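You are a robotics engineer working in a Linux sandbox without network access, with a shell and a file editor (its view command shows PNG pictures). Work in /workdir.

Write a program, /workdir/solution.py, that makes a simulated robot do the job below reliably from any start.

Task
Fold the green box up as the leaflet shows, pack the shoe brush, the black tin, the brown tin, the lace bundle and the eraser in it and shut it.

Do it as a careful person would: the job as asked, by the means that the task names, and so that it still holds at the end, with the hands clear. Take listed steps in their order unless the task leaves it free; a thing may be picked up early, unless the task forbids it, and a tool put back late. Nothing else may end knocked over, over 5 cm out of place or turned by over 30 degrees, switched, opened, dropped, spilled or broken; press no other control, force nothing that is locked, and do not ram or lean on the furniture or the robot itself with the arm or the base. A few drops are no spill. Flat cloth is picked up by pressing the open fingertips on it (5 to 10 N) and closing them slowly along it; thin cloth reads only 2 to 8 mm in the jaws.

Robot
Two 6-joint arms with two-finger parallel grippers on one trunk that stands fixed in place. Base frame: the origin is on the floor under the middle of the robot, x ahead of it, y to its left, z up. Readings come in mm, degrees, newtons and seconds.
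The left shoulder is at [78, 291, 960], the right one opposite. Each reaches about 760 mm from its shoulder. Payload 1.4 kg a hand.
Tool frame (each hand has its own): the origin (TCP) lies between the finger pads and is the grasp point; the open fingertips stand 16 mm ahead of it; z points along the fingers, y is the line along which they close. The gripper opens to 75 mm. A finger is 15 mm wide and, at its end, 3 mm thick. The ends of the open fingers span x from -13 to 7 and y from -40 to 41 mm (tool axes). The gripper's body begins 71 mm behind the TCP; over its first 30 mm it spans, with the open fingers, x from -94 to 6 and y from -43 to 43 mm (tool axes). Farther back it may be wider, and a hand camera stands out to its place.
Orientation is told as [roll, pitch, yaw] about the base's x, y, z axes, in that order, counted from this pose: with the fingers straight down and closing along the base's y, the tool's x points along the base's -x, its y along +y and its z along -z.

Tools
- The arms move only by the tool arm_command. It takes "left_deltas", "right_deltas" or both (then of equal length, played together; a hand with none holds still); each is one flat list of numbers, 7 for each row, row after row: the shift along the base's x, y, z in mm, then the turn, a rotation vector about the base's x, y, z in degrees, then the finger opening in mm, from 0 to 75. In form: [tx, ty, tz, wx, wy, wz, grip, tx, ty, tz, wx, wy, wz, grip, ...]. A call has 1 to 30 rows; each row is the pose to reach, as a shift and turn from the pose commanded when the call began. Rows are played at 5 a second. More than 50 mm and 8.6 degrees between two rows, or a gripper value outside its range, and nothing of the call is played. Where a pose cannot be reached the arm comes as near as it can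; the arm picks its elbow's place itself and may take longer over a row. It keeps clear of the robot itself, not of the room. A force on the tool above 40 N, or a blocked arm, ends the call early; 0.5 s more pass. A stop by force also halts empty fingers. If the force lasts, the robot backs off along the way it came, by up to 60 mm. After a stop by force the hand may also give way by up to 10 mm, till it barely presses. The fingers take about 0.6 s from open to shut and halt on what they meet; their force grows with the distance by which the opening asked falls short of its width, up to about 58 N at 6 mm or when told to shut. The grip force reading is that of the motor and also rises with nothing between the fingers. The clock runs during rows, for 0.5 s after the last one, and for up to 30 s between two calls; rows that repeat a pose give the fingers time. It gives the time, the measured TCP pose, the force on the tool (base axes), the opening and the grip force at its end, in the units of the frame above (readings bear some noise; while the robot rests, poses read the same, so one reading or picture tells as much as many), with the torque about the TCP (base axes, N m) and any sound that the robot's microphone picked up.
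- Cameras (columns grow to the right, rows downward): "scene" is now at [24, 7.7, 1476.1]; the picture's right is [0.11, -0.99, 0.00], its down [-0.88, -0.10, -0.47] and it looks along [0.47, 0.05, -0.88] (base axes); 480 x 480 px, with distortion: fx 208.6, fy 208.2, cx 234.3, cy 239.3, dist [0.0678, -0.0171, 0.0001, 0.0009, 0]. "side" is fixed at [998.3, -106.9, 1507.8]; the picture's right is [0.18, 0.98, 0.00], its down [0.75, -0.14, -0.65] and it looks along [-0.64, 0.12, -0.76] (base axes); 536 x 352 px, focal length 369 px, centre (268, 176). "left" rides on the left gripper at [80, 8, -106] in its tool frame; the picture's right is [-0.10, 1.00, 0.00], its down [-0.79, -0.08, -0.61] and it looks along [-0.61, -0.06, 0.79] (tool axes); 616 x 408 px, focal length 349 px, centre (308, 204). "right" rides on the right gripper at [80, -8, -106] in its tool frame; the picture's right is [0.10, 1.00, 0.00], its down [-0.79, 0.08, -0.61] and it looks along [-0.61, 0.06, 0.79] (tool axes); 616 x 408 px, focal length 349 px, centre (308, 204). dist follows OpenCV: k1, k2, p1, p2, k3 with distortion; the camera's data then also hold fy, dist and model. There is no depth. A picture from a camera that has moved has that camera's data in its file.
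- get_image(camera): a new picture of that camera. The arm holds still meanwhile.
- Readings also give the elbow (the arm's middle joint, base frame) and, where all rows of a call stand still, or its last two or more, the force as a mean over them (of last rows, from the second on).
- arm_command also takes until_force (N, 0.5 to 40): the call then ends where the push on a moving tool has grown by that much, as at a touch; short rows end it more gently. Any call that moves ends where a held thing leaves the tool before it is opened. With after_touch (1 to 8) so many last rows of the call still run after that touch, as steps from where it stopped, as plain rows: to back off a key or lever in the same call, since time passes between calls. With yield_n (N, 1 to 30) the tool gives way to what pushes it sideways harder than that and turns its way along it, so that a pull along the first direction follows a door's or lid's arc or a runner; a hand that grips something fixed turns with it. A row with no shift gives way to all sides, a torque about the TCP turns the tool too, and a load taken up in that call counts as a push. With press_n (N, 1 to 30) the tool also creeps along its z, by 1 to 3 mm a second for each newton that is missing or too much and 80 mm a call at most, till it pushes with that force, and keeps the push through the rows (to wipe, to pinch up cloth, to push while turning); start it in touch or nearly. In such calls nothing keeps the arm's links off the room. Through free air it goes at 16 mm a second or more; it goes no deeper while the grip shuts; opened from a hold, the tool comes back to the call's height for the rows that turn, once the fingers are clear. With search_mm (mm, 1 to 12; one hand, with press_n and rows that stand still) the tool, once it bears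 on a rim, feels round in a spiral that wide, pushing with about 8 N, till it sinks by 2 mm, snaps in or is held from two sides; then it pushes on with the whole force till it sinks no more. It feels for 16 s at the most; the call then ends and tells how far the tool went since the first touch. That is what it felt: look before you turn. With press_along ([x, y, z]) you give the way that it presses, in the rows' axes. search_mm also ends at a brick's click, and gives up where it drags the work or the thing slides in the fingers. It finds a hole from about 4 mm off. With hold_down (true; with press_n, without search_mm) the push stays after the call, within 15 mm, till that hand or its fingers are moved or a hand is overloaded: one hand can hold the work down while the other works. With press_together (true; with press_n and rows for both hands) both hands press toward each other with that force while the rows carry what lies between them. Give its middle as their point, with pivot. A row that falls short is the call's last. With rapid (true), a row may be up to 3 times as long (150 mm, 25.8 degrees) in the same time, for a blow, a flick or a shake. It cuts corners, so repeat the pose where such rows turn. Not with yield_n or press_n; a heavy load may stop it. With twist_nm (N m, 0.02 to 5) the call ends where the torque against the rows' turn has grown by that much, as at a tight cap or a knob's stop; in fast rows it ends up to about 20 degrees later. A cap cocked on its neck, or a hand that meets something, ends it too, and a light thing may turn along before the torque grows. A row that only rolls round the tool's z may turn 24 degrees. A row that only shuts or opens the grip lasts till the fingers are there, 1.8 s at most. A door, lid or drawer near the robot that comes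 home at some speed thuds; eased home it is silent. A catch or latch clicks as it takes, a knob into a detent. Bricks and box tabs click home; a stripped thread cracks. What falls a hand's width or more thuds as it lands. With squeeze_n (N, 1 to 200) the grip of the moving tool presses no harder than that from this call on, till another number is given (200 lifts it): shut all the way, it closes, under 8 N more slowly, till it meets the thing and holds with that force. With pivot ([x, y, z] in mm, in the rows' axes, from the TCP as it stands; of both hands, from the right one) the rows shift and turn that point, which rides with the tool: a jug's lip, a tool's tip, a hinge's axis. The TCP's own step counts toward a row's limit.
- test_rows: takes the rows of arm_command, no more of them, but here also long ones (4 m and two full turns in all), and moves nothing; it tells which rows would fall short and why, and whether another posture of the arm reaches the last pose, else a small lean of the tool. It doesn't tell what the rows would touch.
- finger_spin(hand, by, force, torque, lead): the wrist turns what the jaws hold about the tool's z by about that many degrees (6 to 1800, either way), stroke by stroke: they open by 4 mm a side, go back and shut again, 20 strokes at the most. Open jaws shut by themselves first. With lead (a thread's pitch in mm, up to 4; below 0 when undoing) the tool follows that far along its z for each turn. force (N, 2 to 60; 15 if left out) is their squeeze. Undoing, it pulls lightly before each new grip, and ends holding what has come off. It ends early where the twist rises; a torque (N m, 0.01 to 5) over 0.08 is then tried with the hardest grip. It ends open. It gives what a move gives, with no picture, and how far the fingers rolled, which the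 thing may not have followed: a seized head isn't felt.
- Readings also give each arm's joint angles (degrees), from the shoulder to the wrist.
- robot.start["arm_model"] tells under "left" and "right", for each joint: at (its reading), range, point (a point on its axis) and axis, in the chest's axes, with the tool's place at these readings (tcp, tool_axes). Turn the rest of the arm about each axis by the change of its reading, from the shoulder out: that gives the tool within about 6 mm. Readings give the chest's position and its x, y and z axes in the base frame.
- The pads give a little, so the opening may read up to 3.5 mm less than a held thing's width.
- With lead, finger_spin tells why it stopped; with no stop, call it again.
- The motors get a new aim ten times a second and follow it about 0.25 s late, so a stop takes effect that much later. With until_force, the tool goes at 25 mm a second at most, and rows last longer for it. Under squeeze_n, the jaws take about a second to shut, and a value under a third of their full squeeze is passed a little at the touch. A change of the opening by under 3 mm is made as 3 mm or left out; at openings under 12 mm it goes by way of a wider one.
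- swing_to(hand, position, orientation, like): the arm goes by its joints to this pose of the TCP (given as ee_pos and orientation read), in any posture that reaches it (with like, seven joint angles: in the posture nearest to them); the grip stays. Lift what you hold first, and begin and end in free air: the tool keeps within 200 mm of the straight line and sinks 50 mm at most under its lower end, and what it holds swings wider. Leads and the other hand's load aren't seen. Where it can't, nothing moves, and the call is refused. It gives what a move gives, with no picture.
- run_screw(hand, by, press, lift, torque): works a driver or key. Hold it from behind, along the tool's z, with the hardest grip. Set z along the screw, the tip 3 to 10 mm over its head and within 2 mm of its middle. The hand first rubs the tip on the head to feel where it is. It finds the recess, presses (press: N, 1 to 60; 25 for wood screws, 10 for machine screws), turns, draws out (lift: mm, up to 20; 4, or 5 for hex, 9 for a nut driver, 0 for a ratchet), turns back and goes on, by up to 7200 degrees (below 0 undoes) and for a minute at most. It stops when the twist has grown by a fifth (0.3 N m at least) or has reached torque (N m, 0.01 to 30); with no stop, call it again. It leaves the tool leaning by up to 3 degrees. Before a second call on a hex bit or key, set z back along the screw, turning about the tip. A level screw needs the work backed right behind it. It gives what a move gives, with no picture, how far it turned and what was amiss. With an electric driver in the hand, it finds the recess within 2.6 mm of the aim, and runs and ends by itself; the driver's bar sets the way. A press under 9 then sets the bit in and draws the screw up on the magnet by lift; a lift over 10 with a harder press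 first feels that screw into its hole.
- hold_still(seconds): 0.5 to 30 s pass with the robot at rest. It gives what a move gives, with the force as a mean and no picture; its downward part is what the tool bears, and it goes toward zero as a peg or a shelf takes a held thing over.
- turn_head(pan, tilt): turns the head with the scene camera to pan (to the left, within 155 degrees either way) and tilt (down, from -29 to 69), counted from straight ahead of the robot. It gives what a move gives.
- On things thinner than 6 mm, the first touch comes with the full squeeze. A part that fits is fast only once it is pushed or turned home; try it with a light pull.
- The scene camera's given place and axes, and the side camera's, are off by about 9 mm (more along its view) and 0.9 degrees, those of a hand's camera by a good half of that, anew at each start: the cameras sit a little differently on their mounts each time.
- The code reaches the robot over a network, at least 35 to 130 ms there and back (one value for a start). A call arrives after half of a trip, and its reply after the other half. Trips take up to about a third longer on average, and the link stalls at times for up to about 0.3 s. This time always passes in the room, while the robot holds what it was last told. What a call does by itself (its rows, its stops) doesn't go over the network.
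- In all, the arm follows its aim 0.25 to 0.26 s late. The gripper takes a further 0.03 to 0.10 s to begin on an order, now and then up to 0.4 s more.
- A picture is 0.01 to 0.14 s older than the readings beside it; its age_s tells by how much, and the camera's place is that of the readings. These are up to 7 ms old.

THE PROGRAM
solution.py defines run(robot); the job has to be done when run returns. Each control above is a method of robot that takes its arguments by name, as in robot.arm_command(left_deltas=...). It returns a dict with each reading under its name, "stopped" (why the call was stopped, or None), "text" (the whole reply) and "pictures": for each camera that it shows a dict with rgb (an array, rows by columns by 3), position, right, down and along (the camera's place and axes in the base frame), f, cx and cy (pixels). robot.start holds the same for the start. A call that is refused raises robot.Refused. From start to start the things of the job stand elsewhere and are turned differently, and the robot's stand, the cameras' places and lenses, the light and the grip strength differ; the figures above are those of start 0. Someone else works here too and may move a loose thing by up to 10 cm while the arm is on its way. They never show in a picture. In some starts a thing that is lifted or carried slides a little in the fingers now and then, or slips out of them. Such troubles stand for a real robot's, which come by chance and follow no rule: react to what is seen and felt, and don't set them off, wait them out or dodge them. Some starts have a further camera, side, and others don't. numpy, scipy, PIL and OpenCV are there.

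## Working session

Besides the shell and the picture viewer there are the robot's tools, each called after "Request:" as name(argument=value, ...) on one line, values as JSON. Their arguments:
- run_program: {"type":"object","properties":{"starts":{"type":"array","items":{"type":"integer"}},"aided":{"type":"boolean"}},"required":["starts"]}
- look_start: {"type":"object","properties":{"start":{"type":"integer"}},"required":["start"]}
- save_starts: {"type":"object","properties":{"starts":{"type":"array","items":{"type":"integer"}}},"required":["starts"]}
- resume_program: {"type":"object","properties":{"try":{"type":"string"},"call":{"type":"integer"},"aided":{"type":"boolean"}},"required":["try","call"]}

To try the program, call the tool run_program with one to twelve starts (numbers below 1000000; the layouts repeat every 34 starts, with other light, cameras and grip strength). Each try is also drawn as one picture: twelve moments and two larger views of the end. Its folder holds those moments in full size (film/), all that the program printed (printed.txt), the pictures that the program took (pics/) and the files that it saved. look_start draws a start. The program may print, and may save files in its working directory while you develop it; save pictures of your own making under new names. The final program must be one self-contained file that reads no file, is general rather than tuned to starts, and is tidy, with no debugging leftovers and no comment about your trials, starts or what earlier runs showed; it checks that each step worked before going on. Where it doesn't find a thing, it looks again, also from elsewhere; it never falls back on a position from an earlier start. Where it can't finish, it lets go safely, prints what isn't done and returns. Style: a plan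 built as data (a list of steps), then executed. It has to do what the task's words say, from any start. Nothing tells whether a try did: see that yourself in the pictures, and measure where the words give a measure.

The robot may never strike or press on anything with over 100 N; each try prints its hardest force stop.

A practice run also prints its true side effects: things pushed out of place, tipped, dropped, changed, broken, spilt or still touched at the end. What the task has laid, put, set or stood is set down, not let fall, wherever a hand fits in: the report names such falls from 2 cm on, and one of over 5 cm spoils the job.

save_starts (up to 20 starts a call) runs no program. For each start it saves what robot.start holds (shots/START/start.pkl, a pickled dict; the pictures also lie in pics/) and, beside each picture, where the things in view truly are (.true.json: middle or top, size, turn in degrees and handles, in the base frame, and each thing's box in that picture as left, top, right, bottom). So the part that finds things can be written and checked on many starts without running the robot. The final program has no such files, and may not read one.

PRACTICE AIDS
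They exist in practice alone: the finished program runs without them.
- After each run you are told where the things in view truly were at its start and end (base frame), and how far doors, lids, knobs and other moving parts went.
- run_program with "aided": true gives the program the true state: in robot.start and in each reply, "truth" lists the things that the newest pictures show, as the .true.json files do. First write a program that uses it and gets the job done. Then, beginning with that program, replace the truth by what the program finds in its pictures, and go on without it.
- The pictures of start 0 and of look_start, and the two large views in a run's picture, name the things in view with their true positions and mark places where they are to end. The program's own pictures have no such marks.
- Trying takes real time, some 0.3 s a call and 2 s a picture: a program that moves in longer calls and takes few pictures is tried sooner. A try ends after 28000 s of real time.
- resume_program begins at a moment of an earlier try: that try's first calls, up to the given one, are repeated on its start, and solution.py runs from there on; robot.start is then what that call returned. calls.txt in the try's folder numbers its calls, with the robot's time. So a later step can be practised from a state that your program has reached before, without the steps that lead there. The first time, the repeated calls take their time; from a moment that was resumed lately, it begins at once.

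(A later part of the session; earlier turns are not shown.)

```bash
cd /workdir; cat src/j_job.py
```

```text
# ---------------------------------------------------------------- the steps

# Where the free hand may press the box down (u, v, height).
FRONT_SPOTS = [(u, v, CARD) for u in (-60, -20, 20, 60) for v in (-40, 0, 40)]
TRAY_SPOTS = [(u, v, CARD) for u in (-45, 0, 45) for v in (-35, 10)]
RIM_SPOTS = [(u, v, 54.5) for u in (-101.5, 101.5) for v in (-60, -30, 20)]
SHUT_SPOTS = [spot for spot in RIM_SPOTS if spot[1] < 0] + [(u, -89, 56) for u in (-90, -60, 60, 90)]


class Job(Packer):
    """The steps of the leaflet. Each leaves in `box` what it expects; a look afterwards tells how it went."""

    def __init__(self, robot):
        super().__init__(robot)
        self.felt = {"tabs": False, "box": False}   # whether these were heard or felt to go home

    def touch(self, hand):
        """Press on the blank's base in postures that differ much; gives the readings and the points of the tool that touch."""
        room, _, spots, turns = self.holds(hand, [(0, -50, CARD), (0, 50, CARD)], -9 * Z, [self.box])
        good = (room > room.max(initial=0) - 10) & (PRESSES[turns, 2, 2] < -.85)
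        holds, touches = list(zip(spots[good], turns[good])), []
        postures = [hand.posture(pressing(self.box, hold, height=40))[0] for hold in holds]
        for _ in range(2 * bool(holds)):
            i = cdist(postures, [hand.target]).argmax() if touches else cdist(postures, [hand.target]).argmin()
            self.travel({hand: (postures[i], 0)})
            with contextlib.suppress(Trouble):
                self.press({hand: holds[i]}, 9)
                touches.append((hand.actual() - hand.misreading(hand.read), PRESS_TIPS[holds[i][1]]))
            self.lift_off({hand: holds[i]})
        self.stand_back()
        return touches

    def measure(self):
        """Find the blank and the furniture, and measure the arms and the cameras on the blank."""
        self.note_furniture(self.find_box())
        views = {hand: self.study(hand) for hand in self.hands}
        self.stand_back()
        before, scene = self.box, self.picture("scene")
        if norm(settle(before, scene).where - before.where) > 5 or min(map(len, views.values())) < 5:
            raise Trouble("the blank was not seen well, or has been moved")
        self.box = calibrate(views, dict.fromkeys(self.hands, ()), before)
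        self.box = calibrate(views, {hand: self.touch(hand) for hand in self.hands}, before)
        locate(scene, self.box)
        eye, axes = scene.given
        self.head = (scene.eye - eye) @ axes, axes.T @ scene.axes
        self.note_furniture(scene)

    def get_ready(self):
        for _ in range(4):
            try:
                self.measure()
                self.see()
                return self.find_board()
            except Trouble as trouble:
                print(f"getting ready: {trouble}")
                self.back_off()
        raise Trouble("could not get ready")

    def start(self, make, spots, press, need=12):
        """Begin the best of some moves, after shifting the box if the hands have too little room where it stands."""
        moves = make(self.box)
        score, *choice = self.choose(moves, self.box.where, spots, press)
        if score < need:
            better, place = self.survey(moves, spots, press)
            if better > score + 3:
                self.shift(place)
                score, *choice = self.choose(make(self.box), self.box.where, spots, press)
        return self.begin(*choice, press)

    def shift(self, place):
        """Slide the flat blank to a place, or lead it there by a wall, with a new grip whenever the wrist runs out."""
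        if max(self.box.folds["left"], self.box.folds["right"]) < 70:
            self.slide(place)
            return self.look()
        for _ in range(4):
            here, course = self.box.where, self.course(place, 25)
            for share in (1, .6, .35):
                moves = carry_moves(self.box, [(where, {}) for where in course[:int(share * len(course)) + 2]])
                if self.choose(moves, here)[0] > 8:
                    break
            self.carry(moves)
            self.look()
            if share == 1:
                return

    def pinch(self, hand, move, thickness):
        self.work(hand, move.parts["meet"], 12)
        self.grasp(hand, 0, squeeze_n=200)
        if abs(hand.opening - thickness + 1) > thickness / 2.2:
            raise Trouble("the fingers did not get hold of the card")

    def let_go(self, hand, move):
        self.carrying, self.box = False, move.boxes[-1]
        self.work(hand, move.parts["open"], rest=3, squeeze_n=200)
        self.work(hand, move.parts["away"], 14)
        self.unhold()

    def carry(self, moves):
        hand, move = self.begin(*self.choose(moves, self.box.where)[1:])
        self.pinch(hand, move, 10 if "front" in move.touches else CARD)
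        self.carrying = True
        if len(move.parts["there"]) > 1:
            self.work(hand, move.parts["there"], 14)
            self.wait(8)
        self.work(hand, move.parts["back"], 14, rest=2)
        if norm(hand.lag()) > 20:
            reached = cdist(hand.solve(*move.keys[:2]), [hand.actual()]).argmin()
            self.box = Box(*move.keys[4][reached].where, move.boxes[-1].folds)
            raise Trouble("the box is caught on something")
        self.let_go(hand, move)

    def lift(self, make, spots):
        hand, move = self.start(make, spots, 15, 14)
        count, shift = sum(part.startswith("lift") for part in move.parts), 0
        for stage in range(count):
            sink, lift = move.parts[f"sink {stage}"], move.parts[f"lift {stage}"]
            self.work(hand, sink, 8, shift)
            if sink[-1][3].any():
                shift -= hand.lag() * Z
            self.work(hand, move.parts[f"meet {stage}"], 8, shift)
            self.work(hand, lift, 5.5, shift)
            if stage == count - 1:
                self.insist(hand, lift[-1], shift)
                self.wait(8)
            elif norm(hand.lag()) > 24:
                raise Trouble("the finger slipped off the card's edge")
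            self.work(hand, move.parts[f"ease {stage}"], 9, shift)
        self.box = move.boxes[-1]
        self.work(hand, move.parts["away"], 14)
        self.unhold()

    def insist(self, hand, waypoint, shift):
        """Push harder while the card holds the finger back."""
        p, R, grip, wrench = waypoint
        for _ in range(3):
            force = norm(wrench[:3])
            behind = dot(hand.lag(), wrench[:3]) / force
            if behind < 3 or force > 12:
                break
            wrench = wrench * (1 + min(.4 * behind, 3.5) / force)
            self.work(hand, [(p, R, grip, wrench)], 5, shift, rest=2)

    def fold(self, make, spots, press, need=12):
        hand, move = self.start(make, spots, press, need)
        if "meet" in move.parts:
            self.pinch(hand, move, CARD)
        self.work(hand, move.parts["fold"], 9)
        self.wait(8)
        self.work(hand, move.parts["ease"], 12)
        self.let_go(hand, move)

    def start_side(self, name):
        hand, move = self.start(lambda box: span_moves(box, name), None, 0)
        self.work(hand, move.parts["press"], 4, rest=2)
        self.work(hand, move.parts["squeeze"], rest=7, squeeze_n=14)
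        self.work(hand, move.parts["lift"], 5)
        self.wait(5)
        self.work(hand, move.parts["ease"])
        self.let_go(hand, move)

    def raise_side(self, name):
        inward = -PANELS[name][1][0]
        self.lift(lambda box: side_moves(box, name), [(inward * u, v, CARD) for u in (0, 40) for v in (-60, -20, 20, 60)])

    def fold_ear(self, name):
        locked = self.box.folds["front"] > 80
        rows = (0, 50, 118, 190) if "front" in name else (0, -50) if locked else (0, -50, -118)
        spots = [(u, v, CARD) for u in (-65, -20, 20, 65) for v in rows] + (SHUT_SPOTS if locked else [])
        self.fold(lambda box: ear_moves(box, name), spots, 8)

    def raise_front(self, _):
        squeeze = (8.5, 7, 9.5, 6)[self.tried["front"] % 4]
        self.tried["front"] += 1
        self.lift(lambda box: front_moves(box, squeeze), FRONT_SPOTS)

    def roll_over(self, hand, push):
        """Push the front wall's flap over the ears, easing off each time that it catches on them."""
        self.work(hand, push[:13], 6)
        (p, R, grip, wrench), goal = push[11], 13
        for _ in range(20):
            self.work(hand, [push[goal]], 6)
            behind = -hand.lag()[2]
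            if behind > 6.5:
                self.work(hand, [(p, R, grip, .3 * wrench)], 6)
            elif goal == len(push) - 1:
                return
            goal = min(goal + (behind < 11), len(push) - 1)
        raise Trouble("the flap does not get past the ears")

    def lock_front(self, _):
        hand, move = self.start(roll_moves, FRONT_SPOTS, 15)
        if "push" in move.parts:
            self.roll_over(hand, move.parts["push"])
        self.work(hand, move.parts["roll"], 6)
        self.work(hand, move.parts["pinch"], 6, rest=4)
        for _ in range(2):
            if hand.opening > 10.5 or hand.lag()[2] < -8:
                self.work(hand, move.parts["sink"], 6, rest=4)
                self.work(hand, move.parts["pinch"], 6, rest=4)
        if not 6 < hand.opening < 18:
            raise Trouble("the fingers did not get hold of the front wall")
        self.box, other = move.boxes[-1], self.other(hand)
        self.unhold()
        ridge = self.helper(hand, move, self.box.where, {})[1]
        if not ridge:
            raise Trouble("the other hand finds no room to press the ridge")
        ridge = ridge.anew(self.box)
        self.travel({other: other.posture(ridge.ways[0])}, parking=False)
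        for part in ("press", "harder", "press", "harder"):
            if not self.clicks:
                self.grasp(hand, 0)
                self.work(other, ridge.parts[part], 5, rest=3)
                self.grasp(hand, 20)
        self.felt["tabs"] = self.clicks > 0
        self.work(hand, move.parts["away"], 12)
        self.work(other, ridge.parts["away"], 10)

    def tipping_plan(self, starts, brush=0):
        """The best score, start and move for tipping the tray from one of these places.

        A course gives the box's place at the start, when it is tipped and at the end: it slides meanwhile, so that
        neither the tray nor the lid nor the hand meets anything. The lid may brush things by so many mm as it springs up.
        """
        box, random = self.box, self.random
        progress, folds = tipping(box)
        shapes = [box.folded(f) for f in folds]

        def places(courses, steps):
            return interp1d(range(3), courses, axis=1)(progress[steps])

        def clear(courses):
            free = 25 - norm(np.diff(courses, axis=1, prepend=box.where + 0 * courses[:, :1]) * [1, 1, 2]).sum(1) / 100
            for k in range(len(shapes) - 1, -1 if len(starts) > 1 else 2, -1):
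                good = free > 0
                free[good] = np.minimum(free[good], 3 * self.space([shapes[k]], places(courses[good], k), brush * (1 < progress[k] < 2)))
            return free

        def rate(courses, hand, move):
            scores = self.rate(hand, move, places(courses, np.clip(move.kept - 3, 0, len(shapes) - 1)))[0]
            return np.minimum(scores * .6 ** self.tried[move.name], clear(courses) if len(courses) < 99 else room)

        legs = random.normal(size=(5000, 3, 3)) * [60, 80, 35] * random.uniform(size=(5000, 3, 1)) * [[0], [2], [1.5]]
        courses = random.choice(starts, 5000)[:, None] + np.cumsum(legs, 1)
        for leg, shape in enumerate((shapes[(progress <= 1).sum() - 1], shapes[-1]), 1):   # every other course is led over free places
            free = box.where + random.uniform(-1, 1, (12000, 3)) * [240, 300, 130]
            free = np.r_[free[self.space([shape], free) > 3], [box.where]]
            courses[::2, leg] = free[cKDTree(free * [1, 1, 3]).query(courses[::2, leg] * [1, 1, 3])[1]]
        room = clear(courses)
        courses, room = (part[np.argsort(-np.minimum(room, 12), kind="stable")[:250]] for part in (courses, room))
        moves = carry_moves(box, [(box.where, f) for f in folds], range(-45, 46, 15), (-60, -35, 0, 35, 60))
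        for move in moves:
            move.kept = np.r_[0, 2:len(move.ways) - 2:2, len(move.ways) - 1]
        rated = [(rate(courses, hand, move), hand, move) for move in moves for hand in self.hands]
        found = []
        for scores, hand, move in sorted(rated, key=lambda r: -r[0].max())[:6]:
            course = courses[scores.argmax()]
            for size in (25, 20, 14, 10, 6, 4):
                near = np.r_[[course], course + size * random.normal(size=(50, 3, 3)) * [1, 1, .4] * [[len(starts) > 1], [1], [1]]]
                scores = rate(near, hand, move)
                course = near[scores.argmax()]
            start, course = course[0], list(zip(places(course[None], slice(None))[0], folds))
            move = carrying(Box(*start, box.folds), course, *move.arguments[1:])
            found.append((min(scores.max(), self.choose([move], start)[0]), start, move))
        return max(found, key=lambda plan: plan[0])

    def raise_back(self, _):
        """Tip the tray onto its back wall, after shifting it if there is too little room for that where it stands."""
        score, _, move = self.tipping_plan(self.box.where[None])
        place = None
        for brush, need in ((0, 10), (15, 3), (30, 3)):
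            if score < need:
                plan = self.tipping_plan(self.places(self.box.where, 190, 400), brush)
                if plan[0] > score + 3:
                    score, place, move = plan
        if place is not None:
            self.shift(place)
        self.carry([move.anew(self.box)])

    def raise_lid(self, _):
        hand, move = self.start(swing_moves, TRAY_SPOTS + RIM_SPOTS, 12)
        self.work(hand, move.parts["push"], 14)
        self.wait(8)
        self.box = move.boxes[-1]
        self.work(hand, move.parts["ease"] + move.parts["away"], 16)
        self.unhold()

    def fold_wing(self, name):
        self.fold(lambda box: wing_moves(box, name), TRAY_SPOTS, 11, 9)

    def fold_tuck(self, _):
        self.fold(tuck_moves, TRAY_SPOTS + RIM_SPOTS, 12)

    def arrange(self, names):
        """Choose how the goods go into the tray, and shift the tray if the hands cannot fill it where it stands."""
        box = self.box
        choices = ARRANGEMENTS if len(names) == len(GOODS) else [self.arrangement]

        def plan(place, slots):
            return self.rate_arrangement(slots, names, Box(*place, box.folds)) - norm((place - box.where) * [1, 1, 3]) / 120, place, slots

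        def best(plans):
            return max(plans, key=lambda plan: plan[0])

        here = there = best(plan(box.where, slots) for slots in choices)
        for size in (190, 190, 190, 60, 30):
            if there[0] < 17 - size / 100 and here[0] < 13.5:
                places = self.places(box.where if size > 100 else there[1], size, 200)[:20]
                there = best([there] + [plan(place, choices[i % len(choices)] if size > 100 else there[2]) for i, place in enumerate(places)])
                there = best(plan(there[1], slots) for slots in choices)
        _, place, self.arrangement = there if there[0] > here[0] + .5 else here
        if place is not box.where:
            self.shift(place)

    def pack(self, name):
        self.find_goods([other for other in GOODS if other not in self.goods or other == name])
        self.furnish()
        if not self.packed(name):
            names = [other for other in GOODS if other == name or not self.packed(other, 8)]
            if len(names) < len(GOODS):
                self.arrangement = {**self.arrangement, name: self.vacancy(name)}
            self.arrange(names)
            self.put(name)

    def hook(self, hand, waypoints):
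        """Lead the tuck down behind the front wall; each time that it lands on the ridge, push it farther in."""
        for farther in (0, 5, 10):
            shift = farther * self.box.R[:, 1]
            self.work(hand, waypoints, 7, shift, rest=3, squeeze_n=13)
            if hand.lag()[2] > -9:
                return
            self.work(hand, waypoints[::-1], 10, shift, rest=3)
        raise Trouble("the tuck does not go behind the front wall")

    def shut(self, _):
        if CURLED < self.box.folds["lid"] <= SHUT:
            self.fold_tuck(_)
            self.look(LID)
        hand, move = self.start(shut_moves, SHUT_SPOTS, 12)
        other, parts = self.other(hand), move.parts
        try:
            self.work(hand, parts.get("meet", []) + parts["over"], 12, rest=3)
            if norm(hand.lag()) > 24:
                raise Trouble("the lid does not follow the fingers")
            self.box = move.boxes[move.held - 1]
            self.unhold()
            self.travel({other: self.aside(other, move.swept(hand), move.keys[4])}, parking=False)
            if "hook" in parts:
                self.hook(hand, parts["hook"])
                self.work(hand, parts["down"], 7, rest=2)
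        except Trouble:
            if "hook" in parts:   # the open fingers let the lid come up before they leave it
                self.box = self.box.folded(dict(back=50, lid=50))
                parts = move.anew(self.box).parts
                way_back = parts["over"][::-1] + parts["meet"] + parts["near"]
                self.grasp(hand, 75)
                self.work(hand, way_back[cdist([p for p, *_ in way_back], [hand.at(0 * Z)]).argmin():], 12)
            raise
        self.work(hand, parts["press"], 8, rest=2)
        self.wait(8)
        self.box, self.felt["box"] = move.boxes[-1], hand.lag()[2] > -8
        self.work(hand, parts["away"], 10, squeeze_n=200)

    def back_off(self):
        """Let go, and draw the hands back from what they touch; shut fingers that hold the box down leave last."""
        self.carrying = False
        for hand in sorted(self.hands, key=lambda hand: -hand.opening):
            if self.hold and hand is self.hold[0]:
                self.hold = None
            p, R = hand.pose(hand.actual())
            grip = min(hand.opening + 18, 75) if hand.opening > .8 or hand.grip else 0
            near = self.box and self.clearance(hand, hand.actual(), grip, self.box.blocks()) < 15
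            for out in (unit(Z - 2 * R[:, 2]), -R[:, 2], Z) if near else ():
                with contextlib.suppress(Trouble):
                    self.work(hand, [(p, R, grip, np.zeros(6))], rest=3, squeeze_n=200)
                    self.work(hand, [(p + 55 * out, R, grip, np.zeros(6))], 12)
                    break
        self.hold = None
```

```bash
cd /workdir; cat src/h_strokes.py; cat tools/shell.py; cat /tmp/all1.txt; cat /tmp/dry/{5,0}.txt
```

```text
# ---------------------------------------------------------------- the strokes

CURLED, SHUT = 40, 70   # beyond the first of these angles a lid that is let go stands curled; beyond the second its tuck is in


def settled(angle):
    """The angle to which a crease springs back after it was held at this one."""
    return np.interp(angle, [0, 13, 15.5, 20, 42, 64, 95, 146, 180], [0, .5, 1.4, 4.5, 18.5, 33, 55, 86.7, 107])


def morph(a, b, step):
    """The shapes on the way from one box to another."""
    most = max(abs(b.folds[name] - a.folds[name]) for name in PANELS)
    return [a.folded({name: a.folds[name] + (b.folds[name] - a.folds[name]) * t for name in PANELS})
            for t in spread(0, 1, step / most)]


def bent(box, name, angle, load, squeeze):
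    """The box with a panel pushed to an angle at the far edge; the creases on the way to that edge give a little."""
    give = min(angle - box.folds[name], 20) * load
    give *= .5 + .0045 * squeeze * min(give, 15)
    more = {"front": {"top": 1, "inner": .9}}.get(name, {})
    return box.folded({name: angle, **{other: box.folds[other] + share * give for other, share in more.items()}})


@stroke
def spanning(box, name, v, flip, lean):
    """One finger stands on the base while the other one squeezes the edge of a flat side; the hand tilts and bends it up."""
    out, axis, top = PANELS[name][1], box.crease(name)[1], 28
    outward, stand = box.R @ out, box.place(89 * out + (0, v, CARD))
    level = attitude(-Z, flip * axis) @ rot(-lean * Y)
    side = np.sign(dot(level[:, 1], outward))
    move = Move(family(name) + ["base"], abs(lean) / 3)

    def add(part, angle, press, pull=0, moment=0., grip=None, height=0):
        now = box.folded({name: angle})
        chord = now.on(name, 154.4 * out + (0, v, -CARD / 2)) - stand
        R = rot(atan2(chord[2], dot(chord, outward)) * axis) @ level
        tip = np.array([6.5 * np.sign(lean), -side * (grip or norm(chord)) / 2, 16])
        move.add(part, now, stand + height * Z, R, grip or 50, -press * Z - pull * outward, tip, moment * axis)

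    flat, rest = np.clip(box.folds[name], 0, 3), settled(top)
    for part, press, height in (("near", 0, 30), ("press", 0, 5), ("press", 3, 0), ("press", 22, 0)):
        add(part, flat, press, 0, -.016 * press, 75, height)
    add("squeeze", flat, 22, 2, -.3)
    for angle in spread(flat + 2, top, 2):
        add("lift", angle, 22, 5, min(.026 * (angle - flat), .26))
    for angle in spread(top, rest, 6)[1:]:
        add("ease", angle, 14, 0, .2 * (angle - rest) / (top - rest))
    add("open", rest, 2, grip=75)
    add("away", rest, 0, grip=75, height=45)
    return move


def span_moves(box, name):
    return [spanning(box, name, v, flip, lean) for v in (-70, -35, 0, 35, 70) for flip in (1, -1) for lean in (0, 12, -12, 24)]


@stroke
def lifting(box, name, leaf, spot, flip, skew, lean, stages):
    """A finger's pad pushes the edge of a flat panel and lifts it by friction.

    Each stage bends the crease farther, lets it spring back and so leaves the finger more room under the edge.
    """
    out, spot, grip = PANELS[leaf][1], np.array([*spot, -CARD / 2]), 50
    outward = box.R @ out
    R = attitude(-Z * cos(8) - outward * sin(8), flip * cross(Z, outward) * cos(skew) - outward * sin(skew))
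    R = R @ rot(-lean * Y)
    side = np.sign(dot(R[:, 1], outward))
    pad = (RIM + grip / 2 * Y) * [1, side, 1]
    end = np.array([6.5 * np.sign(lean or skew), side * grip / 2, 16])
    move = Move(family(name) + ["base"], .3 * skew + .3 * abs(lean))
    move.add("near", box, box.on(leaf, spot) + 9 * outward + 35 * Z, R, grip, tip=end)
    stages = [(top, squeeze) for top, squeeze in stages[:-1] if settled(top) + 2 > box.folds[name]] + [stages[-1]]
    for stage, (top, squeeze) in enumerate(stages):
        edge = box.on(leaf, spot)
        low = edge[2] - TABLE < (12 if stage else 22)
        depth, down = max(edge[2] - TABLE, 0) if low else 12, -3 * Z * low
        for part, shift, force in (("sink", 9 * outward + 6 * Z, 0 * Z), ("sink", 8 * outward + 2 * Z, 0 * Z),
                                   ("sink", 7 * outward, down / 3), ("sink", 7 * outward, down), ("meet", 7 * outward, down),
                                   ("meet", 0 * Z, down - squeeze * outward), ("meet", 0 * Z, down / 3 - squeeze * outward)):
            move.add(f"{part} {stage}", box, edge - depth * Z + shift, R, grip, force, end)

        def push(part, angle, load):
            now = bent(box, name, angle, load, squeeze)
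            axes, p = now.frames[leaf][0], now.on(leaf, spot)
            tip = end - depth * Z
            if axes[2, 2] < 0:
                p, tip = meeting(now, leaf, now.on(leaf, spot - depth * out), R, pad, axes[:, 2])
            force = folding_force(now, name, p, load * resistance(box, name, angle))
            origin, axis = now.crease(name)
            force -= squeeze * np.interp(angle, [25, 65], [1, 0]) * unit(p - origin - dot(p - origin, axis) * axis)
            move.add(part, now, p, R, grip, force, tip)

        for angle in spread(box.folds[name], top, top / 12 + 1.5):
            push(f"lift {stage}", angle, 1)
        rest = settled(top)
        for angle in spread(top, rest + 3.5 - 23 * (top > 100), top / 8 + 2)[1:]:
            push(f"ease {stage}", angle, max((angle - rest) / (top - rest), 0) * .8)
        box = box.folded({name: rest})
        p, R, grip, _ = move.ways[-1]
        move.add(f"ease {stage}", move.boxes[-1], p, R, grip, tip=0 * Z)
        move.add(f"ease {stage}", box, p + 10 * outward, R, grip, tip=0 * Z)
    box = box.folded({ear: -14 for ear in family(name) if "ear" in ear})
    move.add("away", box, p + 15 * outward + 40 * Z, R, grip, tip=0 * Z)
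    return move


STANCES = [(0, 0), (12, 0), (24, 0), (0, 20), (15, 20), (0, -18)]   # the skew and the lean of a lifting finger


def side_moves(box, name):
    return [lifting(box, name, name, (PANELS[name][1][0] * 154.4, v), flip, *stance, [(153, 6)])
            for v in (-70, -35, 0, 35, 70) for flip in (1, -1) for stance in STANCES]


def front_moves(box, squeeze):
    return [lifting(box, "front", "inner", (u, -203.3), flip, *stance, [(13.5, squeeze), (42, 4), (88, 3)])
            for u in (-85, -25, 25, 85) for flip in (1, -1) for stance in STANCES if stance[0] < 20 and -flip * u < 50]


@stroke
def pinching(box, name, spot, heading, flip, top, steady, brushes=()):
    """The fingers pinch a panel at a spot, pointing along a heading in its plane, and turn it about its crease.

    Meanwhile the other creases stand as in `steady`, and the fingers may brush some other panels.
    """
    heading, spot = np.array([cos(heading), sin(heading), 0]), np.array([*spot, 0])
    relative = attitude(heading, flip * cross(Z, heading))
    move = Move([name, *brushes], max(146 - top, 0) / 5, .45 if name == "tuck" and top < 125 else 1)

    def add(part, now, grip, load=0., back=0):
        p, moment = now.on(name, spot - back * heading), load * resistance(box, name, now.folds[name])
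        move.add(part, now, p, now.frames[name][0] @ relative, grip, tip=8 * Z, moment=moment * now.crease(name)[1])

    add("near", box, 30, back=45)
    add("meet", box, 30)
    add("shut", box, 0)
    folded = box.folded({**steady, name: top})
    rest = box.folded({**{other: min(box.folds[other], angle + 14) for other, angle in steady.items()}, name: settled(top)})
    for now in morph(box, folded, 8):
        add("fold", now, 0, 1)
    for now in morph(folded, rest, 10)[1:]:
        add("ease", now, 0, .8 * (now.folds[name] - settled(top)) / (top - settled(top)))
    add("open", move.boxes[-1], 20)
    add("away", move.boxes[-1], 20, back=45)
    return move


@stroke
def sweeping(box, name, lean, toward, roll, top):
    """Shut fingers push an upright ear round. Pushed at its top, a side's first ear would dig into the flat panel below."""
    side, out = PANELS[name][:2]
    R, spot = box.R @ leaning(lean, toward, roll), np.array([PANELS[side][1][0] * 128, out[1] * 128, -CARD / 2])
    move, start, rest = Move([name], lean / 20, .65), box.folds[name], settled(top)
    braced = max(box.folds[ear] for ear in family(side)[1:]) > 45

    def push(part, angle, load=0., off=0, back=0):
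        now = box.folded({name: angle})
        normal = now.frames[name][0][:, 2]
        p, tip = meeting(now, name, now.on(name, spot), R, fingers(0), normal)
        force = folding_force(now, name, p, load * resistance(box, name, angle))
        move.add(part, now, p - off * normal - back * R[:, 2], R, 0, force, tip)
        if 15 < angle < 42 and p[2] > TABLE + 38 and not braced:
            move.trust = .2

    push("near", start, 0, 14, 50)
    push("fold", start, 0, 14)
    for angle in spread(start, top, 8):
        push("fold", angle, 1)
    for angle in spread(top, rest, 12)[1:]:
        push("ease", angle, .8 * (angle - rest) / (top - rest))
    push("open", rest, 0, 6)
    push("away", rest, 0, 6, 50)
    return move


def ear_moves(box, name):
    """Where the wrist cannot roll all the way, an ear is pushed instead of pinched, or folded in two strokes."""
    side, out = PANELS[name][:2]
    s, e = PANELS[side][1][0], out[1]
    return [pinching(box, name, (s * 143, e * 132), atan2(e * sin(slant), -s * cos(slant)), flip, top, {side: 87})
            for slant in (0, -15, 15) for flip in (1, -1) for top in (146, 120, 95) if top > box.folds[name] / .595 + 20 or top == 146
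            ] + [sweeping(box, name, lean, toward, roll, 146) for lean in (0, 22)
                 for toward in range(0, 360, 60 if lean else 360) for roll in range(0, 360, 60)]


@stroke
def rolling(box, u, flip, slant, helpers):
    """The back and then the tip of one finger roll the front wall's flap over the ears; both fingers pinch it home.

    A flap that is curled already gives no hold to raise the wall by: the hand tilts, and its other finger does that.
    """
    inward, along = box.R @ Y, box.R @ X
    upright = attitude(-Z * cos(slant) + along * sin(slant), flip * along)
    side, spot = np.sign(dot(upright[:, 1], inward)), np.array([u, -190, -CARD / 2])
    move = Move(family("front") + ["base", "left front ear", "right front ear"], abs(slant) / 10)
    wall, curl, move.helpers = box.folds["front"], box.folds["top"] + box.folds["inner"], helpers
    shapes, curled = np.array([(wall, curl), (90, curl + 18), (90, 60), (90, 90), (90, 120), (90, 150), (90, 178)]), curl > 66
    tilt = curled * np.interp(curl, [100, 140], [20, 8])
    if curled:
        shapes[1:4] = (max(wall, 68), 176 - max(wall, 68)), (90, 86), (90, 100)
    shapes[1:, 1] = np.maximum(shapes[1:, 1], min(curl + 10, 178))

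    def push(part, stage, load=1, off=0, up=0):
        front, bend = (np.interp(stage, range(len(shapes)), column) for column in shapes.T)
        top = min(bend * np.interp(stage, [1, 2], [.5, .75]), 90)
        now, R = box.folded(dict(front=front, top=top, inner=bend - top)), rot(along * np.interp(stage, [2, 4], [tilt, 0])) @ upright
        normal, spot_now = now.frames["inner"][0][:, 2], now.on("inner", spot)
        grip = 58 if stage < 4 else dot(spot_now - box.origin, inward) + np.interp(stage, [4, 4.5], [99, 93])
        force = load * normal * np.interp(stage, [0, 1, 1.3, 2, 6], [0, 2.7, 5, 7, 7.5])
        force[:2] *= np.interp(stage, [4, 4.5], [1, 0])
        if curled and stage < 4:
            span, facing = spot_now - now.on("front", (u, -143, -CARD / 2)), now.frames["front"][0][:, 2]
            grip = max(side * dot(span, R[:, 1]), side * dot(span, facing) / dot(R[:, 1], facing) * (front > 90 - tilt))
            grip = min(grip + np.interp(stage, [0, 1, 2.5, 4], [24, 6, 2, 6]), 75)
            force = .7 * force + load * inward * np.interp(stage, [1, 2, 4], [0, 4, 0])
        p, tip = meeting(now, "inner", spot_now, R, (RIM + grip / 2 * Y) * [1, side, 1], normal)
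        move.add(part, now, p - off * (normal if curled else inward) + up * Z, R, grip, force, tip)

    now = box.folded(dict(front=90, top=90, inner=88))
    if wall > 80 and curl > 130:
        move.add("near", now, box.place((u, -85, 80)), upright, 40)
        move.add("roll", now, box.place((u, -85, 25)), upright, 40)
    else:
        push("near", 0, 0, 12, 40)
        push("push", 0, 0, 12)
        for stage in spread(0, 4, .25):
            push("push", stage)
        for stage in spread(4, 6, .25)[1:]:
            push("roll", stage)
    for part, grip, height, force in (("pinch", 0, 17, 0), ("sink", 24, 17, 2), ("open", 25, 17, 0), ("away", 25, 80, 0)):
        move.add(part, now, box.place((u, -88, height)), upright, grip, -force * Z)
    return move


def roll_moves(box):
    helpers = ridge_moves(box.folded(dict(front=90, top=90, inner=88)))
    return [rolling(box, u, flip, slant, helpers) for u in (-65, -35, 35, 65) for flip in (1, -1) for slant in (-20, 0, 20) if -flip * u < 50]


@stroke
def ridging(box, u, lean, flip, twist):
    """Shut fingers press the ridge of the rolled front wall down, so that its tabs drop into their slots."""
    R = box.R @ attitude(-Z * cos(lean) + X * sin(lean), flip * Y * cos(twist) + X * sin(twist))
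    move = Move(family("front") + ["left front ear", "right front ear"], abs(twist) / 5 + abs(lean) / 10)
    for part, height, force in (("near", 28, 0), ("press", 4, 0), ("press", 0, 4), ("press", 0, 24), ("harder", 0, 29),
                                ("away", 0, 0), ("away", 30, 0)):
        move.add(part, box, box.place((u, -87, 56 + height)), R, 0, -force * Z, lowest(R, fingers(0)))
    return move


def ridge_moves(box):
    return [ridging(box, u, lean, flip, twist) for u in (-80, -50, 50, 80) for lean in (-10, 0, 12, 25) * np.sign([-u])
            for flip in (1, -1) for twist in (-30, 0, 30)]


@stroke
def carrying(box, course, wall, along, slant, flip):
    """The fingers pinch a wall from above and lead the box along a course of places and folds; under the beam they hold it low."""
    boxes = [Box(*(where + (box.where - course[0][0]) * share), {**box.folds, **folds})
             for (where, folds), share in zip(course, np.linspace(1, 0, len(course)))]
    out, distance = PANELS[wall][1:3]
    heading = -out * cos(slant) + cross(Z, out) * sin(slant)
    spot = out * (distance + 21) + cross(Z, out) * along + 3.5 * Z * (wall == "front")
    relative = attitude(heading, flip * cross(Z, heading))
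    touches = family(wall) + ["base", "left front ear", "right front ear"] if wall == "front" else [wall]
    move = Move(touches, 8 * (wall == "front"))
    low = not course[0][1] and distances(box.carried(box.rim(), np.array([now.where for now in boxes])), [BEAM]).min() < 15

    def add(part, now, grip, back=0):
        tipped = np.clip(now.folds["base"] / 20, 0, 1) * (now.folds["base"] + 1 > now.folds["back"])
        moment = tipped * resistance(boxes[0], "back", now.folds["back"])
        p, press = now.on(wall, spot - back * heading) + 2 * Z * (part == "carry" and not low), 3 * (part == "carry" and low)
        move.add(part, now, p, now.frames[wall][0] @ relative, grip, -(2.5 * moment + press) * Z, TIP, -moment * now.R[:, 0])

    add("near", boxes[0], 30, 55)
    add("meet", boxes[0], 30)
    add("shut", boxes[0], 0)
    for box in boxes:
        add("carry", box, 0)
    top = np.argmax([box.folds["base"] for box in boxes])
    move.parts["there"], move.parts["back"] = move.parts["carry"][:top + 1], move.parts["carry"][top:]
    add("open", boxes[-1], 30)
    add("away", boxes[-1], 30, 55)
    return move


def carry_moves(box, course, slants=(-30, -15, 0, 15, 30), spots=(-40, 0, 40)):
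    return [carrying(box, course, wall, along, slant, flip) for wall in ("left", "right", "front") if box.folds[wall] > 70
            for along in spots for slant in slants for flip in (1, -1)]


def tipping(box, top=80):
    """The folds with which the tray is tipped onto its back wall (progress 0 to 1) and set down again (1 to 2)."""
    rest = settled(.87 * top) - 3
    up = [((a / top) ** 1.3, {"base": a, "back": max(a, box.folds["back"])}) for a in spread(0, top, 10)]
    down = [(1 + max(1 - a / rest, 0), {"base": a, "back": max(a, rest)})
            for a in np.r_[spread(top, rest, 15)[1:], spread(rest, 0, 8)[1:]]]
    progress, folds = zip(*up, *down)
    return np.array(progress), folds


@stroke
def swinging(box, leaf, spot, flip, slant, lean, end):
    """The pad of an open finger pushes the lid up and over by its far edge, and lets it spring back."""
    R = box.R @ rot(lean * X) @ attitude(-Z * cos(slant) + X * sin(slant), flip * X)
    side, spot, backward = np.sign(dot(R[:, 1], box.R[:, 1])), np.array([*spot, -CARD / 2]), box.R[:, 1]
    move = Move(family("back") + ["base"], abs(slant) / 10 + (60 - end) / 4)

    def push(part, back, lid, load=0., shift=0):
        now = box.folded(dict(back=back, lid=lid))
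        p, tip = now.on(leaf, spot), np.array([0, side * 37.5, -4])
        if back + lid > 90 + lean:
            p, tip = now.on(leaf, spot - 20 * Y), tip + 20 * Z
        move.add(part, now, p + shift, R, 75, folding_force(now, "lid", p, load * .3), tip)

    back, lid = box.folds["back"], box.folds["lid"]
    push("near", back, lid, shift=12 * backward - 45 * R[:, 2])
    push("push", back, lid, shift=12 * backward)
    for t in np.linspace(0, 1, 9):
        push("push", back + (90 - back) * t, lid + 13 * t, .8 * t ** .5)
    for angle in spread(lid + 13, end, 8)[1:]:
        push("push", 90, angle, 1)
    for t in np.linspace(0, 1, 9)[1:]:
        push("ease", 90 - 45 * t, end + (settled(end) - 3 - end) * t, .8 * (1 - t))
    push("away", 45, settled(end) - 3, shift=20 * backward)
    push("away", 45, settled(end) - 3, shift=20 * backward + 45 * Z)
    return move


def swing_moves(box):
    return [swinging(box, "tuck", (u, 362), flip, slant, lean, end) for u in (-60, 0, 60) for flip in (1, -1)
            for slant in (-20, 0, 20) for lean in (-20, 0) for end in (60, 40)]


def wing_moves(box, name):
    """Near the end of the fold only slanted fingers have room between the wing and the lid."""
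    s = PANELS[name][1][0]
    return [pinching(box, name, (s * 136, 289), -90 - s * slant, flip, top, {**steady, "tuck": -25 * (top > 140)}, ["tuck", "lid"])
            for top, flip, slants in ((162, -s, (8, 20, 35, 60)), (162, s, (24, 40, 60)), (100, -s, (0, 30, 50)), (100, s, (0, 20)))
            for slant in slants for steady in ({}, {"back": 65}, {"back": 85}) if top > min(box.folds[name] / .595 + 20, 150)]


def tuck_moves(box):
    """A lid that stands curled is bent back meanwhile, or its wings would catch on the back ears."""
    steadies = [{"back": 12, "lid": 12}] if box.folds["lid"] > CURLED else [{}, {"back": 24}]
    return [pinching(box, "tuck", (side * u, 345), side * slant - 90, flip, top, steady) for flip in (1, -1) for side in (1, -1)
            for u, slant in ((-40, 40), (0, 40), (0, 15), (40, 20)) for top in (130, 116) for steady in steadies]


@stroke
def shutting(box, u, flip, slant, lean):
    """One finger pushes the lid over and down; the other one bends the tuck in, so that it goes behind the front wall."""
    move = Move(family("back") + ["base"], abs(slant) / 10)
    back, lid, tuck = (box.folds[name] for name in ("back", "lid", "tuck"))
    depth = 45   # how far from the tuck's crease the fingertip touches the lid

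    def push(part, back, lid, tilt, grip, bend=tuck, backward=0, down=None, off=0, up=0):
        now = box.folded(dict(back=back, lid=lid, tuck=bend))
        R = box.R @ rot(tilt * X) @ attitude(-Z * cos(slant) + X * sin(slant), flip * X)
        side, inset = np.sign(dot(R[:, 1], box.R[:, 1])), depth * (back + lid < 90 + tilt)
        p = now.on("lid", (u, 317.5 - depth + inset, -CARD / 2 - 2 * (not inset)))
        force = folding_force(now, "lid", p, .25) if down is None else box.R @ [0, backward, -down]
        move.add(part, now, p + off * side * R[:, 1] - up * R[:, 2], R, grip, force, np.array([0, side * grip / 2, 16 - inset]))

    if lid > SHUT:
        push("near", back, lid, -12, 62, down=0, up=50)
        push("over", back, lid, -12, 62, down=0, up=8)
        move.held = len(move.ways)
    else:
        tilt = np.clip(back + lid - 90, lean, 8)
        push("near", back, lid, tilt, 75, down=0, off=14, up=85)
        push("meet", back, lid, tilt, 75, down=0, off=14)
        path = [(back + (90 - back) * t, lid + min(18, 56 - lid) * t) for t in np.linspace(0, 1, 9)]
        for now in path + [(90, angle) for angle in spread(path[-1][1], 61, 6)[1:]]:
            push("over", *now, np.interp(sum(now), [back + lid, 151], [tilt, -3]), 75)
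        move.held = len(move.ways)
        # Each row gives the lid's angle, the hand's tilt, its opening, the tuck's angle, and the push backward and down.
        for row in [*np.linspace((65, 3, 68, tuck, 0, 1.5), (69, 26, 45, 115, 2.5, 1.3), 8),
                    (74, 28, 44, 114, 2.5, 1.6), (78, 29, 44, 113, 2.5, 1.8), (82, 27, 43, 112, 2.5, 2), (85, 18, 43, 108, 2, 2.5)]:
            push("hook", 87, *row)
        for row in ((87, 8, 43, 95, 1, 4), (88, 4, 62, 90, 0, 5), (93, -12, 62, 86, 0, 5)):
            push("down", 87, *row)
    push("press", 87, 93, -12, 62, 86, down=15)
    push("away", 87, 93, -12, 62, 86, down=0)
    push("away", 87, 93, -12, 62, 86, down=0, up=50)
    return move


def shut_moves(box):
    return [shutting(box, u, flip, slant, lean) for u in (-50, 0, 50) for flip in (1, -1) for slant in (0, -15, 15) for lean in (-20, -5)]
"""development shell for the simulator: logs estimates against the truth, saves states for resuming"""
from dv import *
import dv,traceback,builtins
LOG=None;T0=time.time();CAP=4200
def log(*a):
    print(*a,file=LOG,flush=True) if LOG else print(*a)
dv.__dict__['print']=log
class Rec:
    def __init__(s,r): s.r=r;s.start=r.start;s.Refused=r.Refused;s.log=[];s.T={};s.fresh={};s.n=0;s.rows=0;s.t=r.start.get('time_s',0);s.take(r.start)
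    def take(s,x):
        t=things(x);s.T.update(t);s.fresh.update(t);s.t=x.get('time_s',s.t)
    def __getattr__(s,k):
        f=getattr(s.r,k)
        def call(**a):
            if time.time()-T0>CAP: raise TimeoutError
            x=f(**a);s.n+=1;s.take(x);s.rows+=len(a.get('left_deltas',()))//7
            if k=='get_image':
                B=s.B;s.log.append(dict(camera=a['camera'],call=s.n,T=dict(s.T),hands=copy.deepcopy(B.hands),box=B.box and (B.box.where,B.box.folds),goods=dict(B.goods),head=B.head))
            elif x.get('stopped') and 'left the tool' not in x['stopped'] or 'heard' in x['text']:
                log('   !',s.n,[l[:110] for l in x['text'].split('\n') if l.startswith(('heard','stopped'))])
            return x
        return call
def truebox(T):
    g=T['green box'];return Box(*g['centre'][:2],g['yaw'],{TN.get(n[10:],n[10:]):x['now'] for n,x in T.items() if n.startswith('green box ') and 'now' in x})
class Dev(Job):
    peek=False
    def report(s,tag,show=()):
        R=s.robot
        if 'green box' not in R.T: return log(f'  #{R.n} {tag}',s.box.where.round(),*[f'{short(n)}={s.box.folds[n]:.0f}' for n in show])
        t=truebox(R.T);e=s.box.where-t.where;e[2]=wrap(e[2]);seen={TN.get(n[10:],n[10:]) for n in R.fresh};R.fresh={}
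        bad=[n for n in PANELS if n in seen and(n in show or abs(s.box.folds[n]-t.folds[n])>(13 if n in('top','inner') else 7.5))];tilt=R.T['green box'].get('tilt',0)
        if bad or tilt>2 or tag<'see 0.7' or norm(e-getattr(s,'e0',99))>5: s.e0=e;log(f'  #{R.n} {tag}',t.where.round(),'e',e.round(),*[f'{short(n)}={t.folds[n]:.0f}{s.box.folds[n]-t.folds[n]:+.0f}' for n in bad],f'TILT {tilt}' if tilt and tilt>2 else '')
    def see(s,loose=(),*a):
        r=super().see(loose,*a);s.report(f'see {r[0]:.2f} p{len(s.robot.log)}'+''.join(f' ~{r[1][n]:.1f}' for n in loose[:2]),loose if len(loose)<5 else ());return r
    def choose(s,*a): s.last=r=super().choose(*a);return r
    def begin(s,h,m,hold,*a):
        if h: log(f'  go {h.name[0]}{s.last[0]:.0f}',re.sub(r"np.\w+\((.*?)\)|'",r'\1',m.name)[:90],hold and (hold[0][:2],int(hold[1])))
        s.move_now=m;return super().begin(h,m,hold,*a)
    def shift(s,p): log('  shift',(p-s.box.where).round());super().shift(p)
    def work(s,h,w,*a,**k):
        super().work(h,w,*a,**k)
        if s.peek and 'green box' in s.robot.T:
            s.picture('scene');t=truebox(s.robot.T);pv=getattr(s,'prev',t);s.prev=t;q=lambda v:(v@t.R).round(1)
            log(f'    #{s.robot.n} {h.name[0]} lag',q(h.lag()),f'g{h.opening:.1f}',*([t.where.round()] if abs(t.where-pv.where).max()>1.5 else []),*[f'{short(n)}={t.folds[n]:.0f}' for n in PANELS if abs(t.folds[n]-pv.folds[n])>1.5])
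    def tip(s,h,tip=TIP):
        """the true place of a point of the tool in the box's axes, from the hand's camera; and the estimate"""
        P=s.picture(h.name);t=truebox(s.robot.T);b=s.box;turn=t.R@b.R.T
        P.eye,P.axes=t.origin+turn@(P.eye-b.origin),turn@P.axes;P.doubt=np.repeat([5,1.],3)
        share=fit(t,[P],freedom(.01,.01),(20,16,12,8,5,5,3,3))[1]
        R=P.axes@(rot(h.errors[12:15])@h.mount[1]).T;p=P.eye-R@(h.mount[0]+h.errors[9:12])
        return (p+R@tip-t.origin)@t.R,(h.at(tip)-b.origin)@b.R,share,t
    def play(s,tracks,**k):
        was=copy.deepcopy(s.hands)
        try: super().play(tracks,**k)
        except Trouble:
            pickle.dump((was,{h.name:t for h,t in tracks.items()},s.reply['text'],s.hands),open(f'stop_{s.robot.n}.pkl','wb'));raise
        finally:
            if s.box: builtins.print(f'#{s.robot.n}',*[f'{h.name[0]} lag {(h.lag()@s.box.R).round(1)} F {(h.wrench[:3]@s.box.R).round(1)} dev {(h.command-h.read).round(1)} g{h.opening:.1f}/{s.reply[h.name+"_grip_force"]:.0f} |' for h in tracks],file=DETAIL,flush=True)
    def spot(s,P,name,*a):
        r=super().spot(P,name,*a);t=s.robot.T.get(name)
        if r and t:
            p,y=s.lying()[name];e=p[:2]-t['centre'][:2];ey=wrap(2*(y-t['yaw']-90*(name=='eraser')))/2*('tin' not in name)
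            if norm(e)>8 or abs(ey)>4 or s.peek: log('   spot',name[:5],f'p{len(s.robot.log)-1}',e.round(),round(ey))
        elif not r: log('   miss',name[:5],f'p{len(s.robot.log)-1}')
        return r
    def fetch(s,*a):
        r=super().fetch(*a);log(f'  #{s.robot.n} fetch',r[0].name,r[1],'lean',[round(float(np.degrees(np.arccos(-x[1][2,2])))) for x in r[2:]]);return r
    def put(s,n):
        super().put(n);T=s.robot.T;t=truebox(T);log('  put at',((T[n]['centre']-t.origin)@t.R).round(),round(wrap(T[n]['yaw']-t.yaw)),'slot',s.arrangement[n])
    def save(s,i):
        pickle.dump({k:v for k,v in s.__dict__.items() if k not in('robot','last','move_now')}|dict(_n=s.robot.n,_T=s.robot.T),open(f'state_{i}.pkl','wb'))
def main(robot,state=None,first=0,last=99,peek=(),hook=None):
    global LOG,DETAIL
    LOG=open('log.txt','w');DETAIL=open('detail.txt','w');r=Rec(robot);t0=time.time();i=-1;end='finished'
    if state:
        B=Dev.__new__(Dev);d=pickle.load(open(state,'rb'));r.n=d.pop('_n');r.T=d.pop('_T');B.__dict__.update(d);B.robot=r
    else: B=Dev(r)
    r.B=B
    try:
        if not state: B.get_ready();B.report('ready')
        if hook: hook(B)
        for i,st in enumerate(PLAN):
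            if first<=i<=last:
                B.save(i);log(f'{i} {st.words} #{r.n} t={r.t:.0f} real={time.time()-t0:.0f} cpu={time.process_time():.0f} rows={r.rows}');B.peek=i in peek;carry_out(B,st)
        B.save(min(len(PLAN),last+1))
    except (Trouble,robot.Refused) as e: end=f'stopped at {i}: {e}';log(end);B.back_off()
    except Exception: end=f'crash at {i}';log(traceback.format_exc()[-900:])
    try:
        if last>=len(PLAN): B.stand_back()
    except (Trouble,TimeoutError) as e: log(e)
    pickle.dump(dict(log=r.log,start=robot.start),open('rec.pkl','wb'));builtins.print(end,f't={r.t:.0f} real={time.time()-t0:.0f}')
5) 0: >-39,-21,-6 l30 | 0) 0: l30 | 1: l29 | 2: l18 | 3: r16 | 
```

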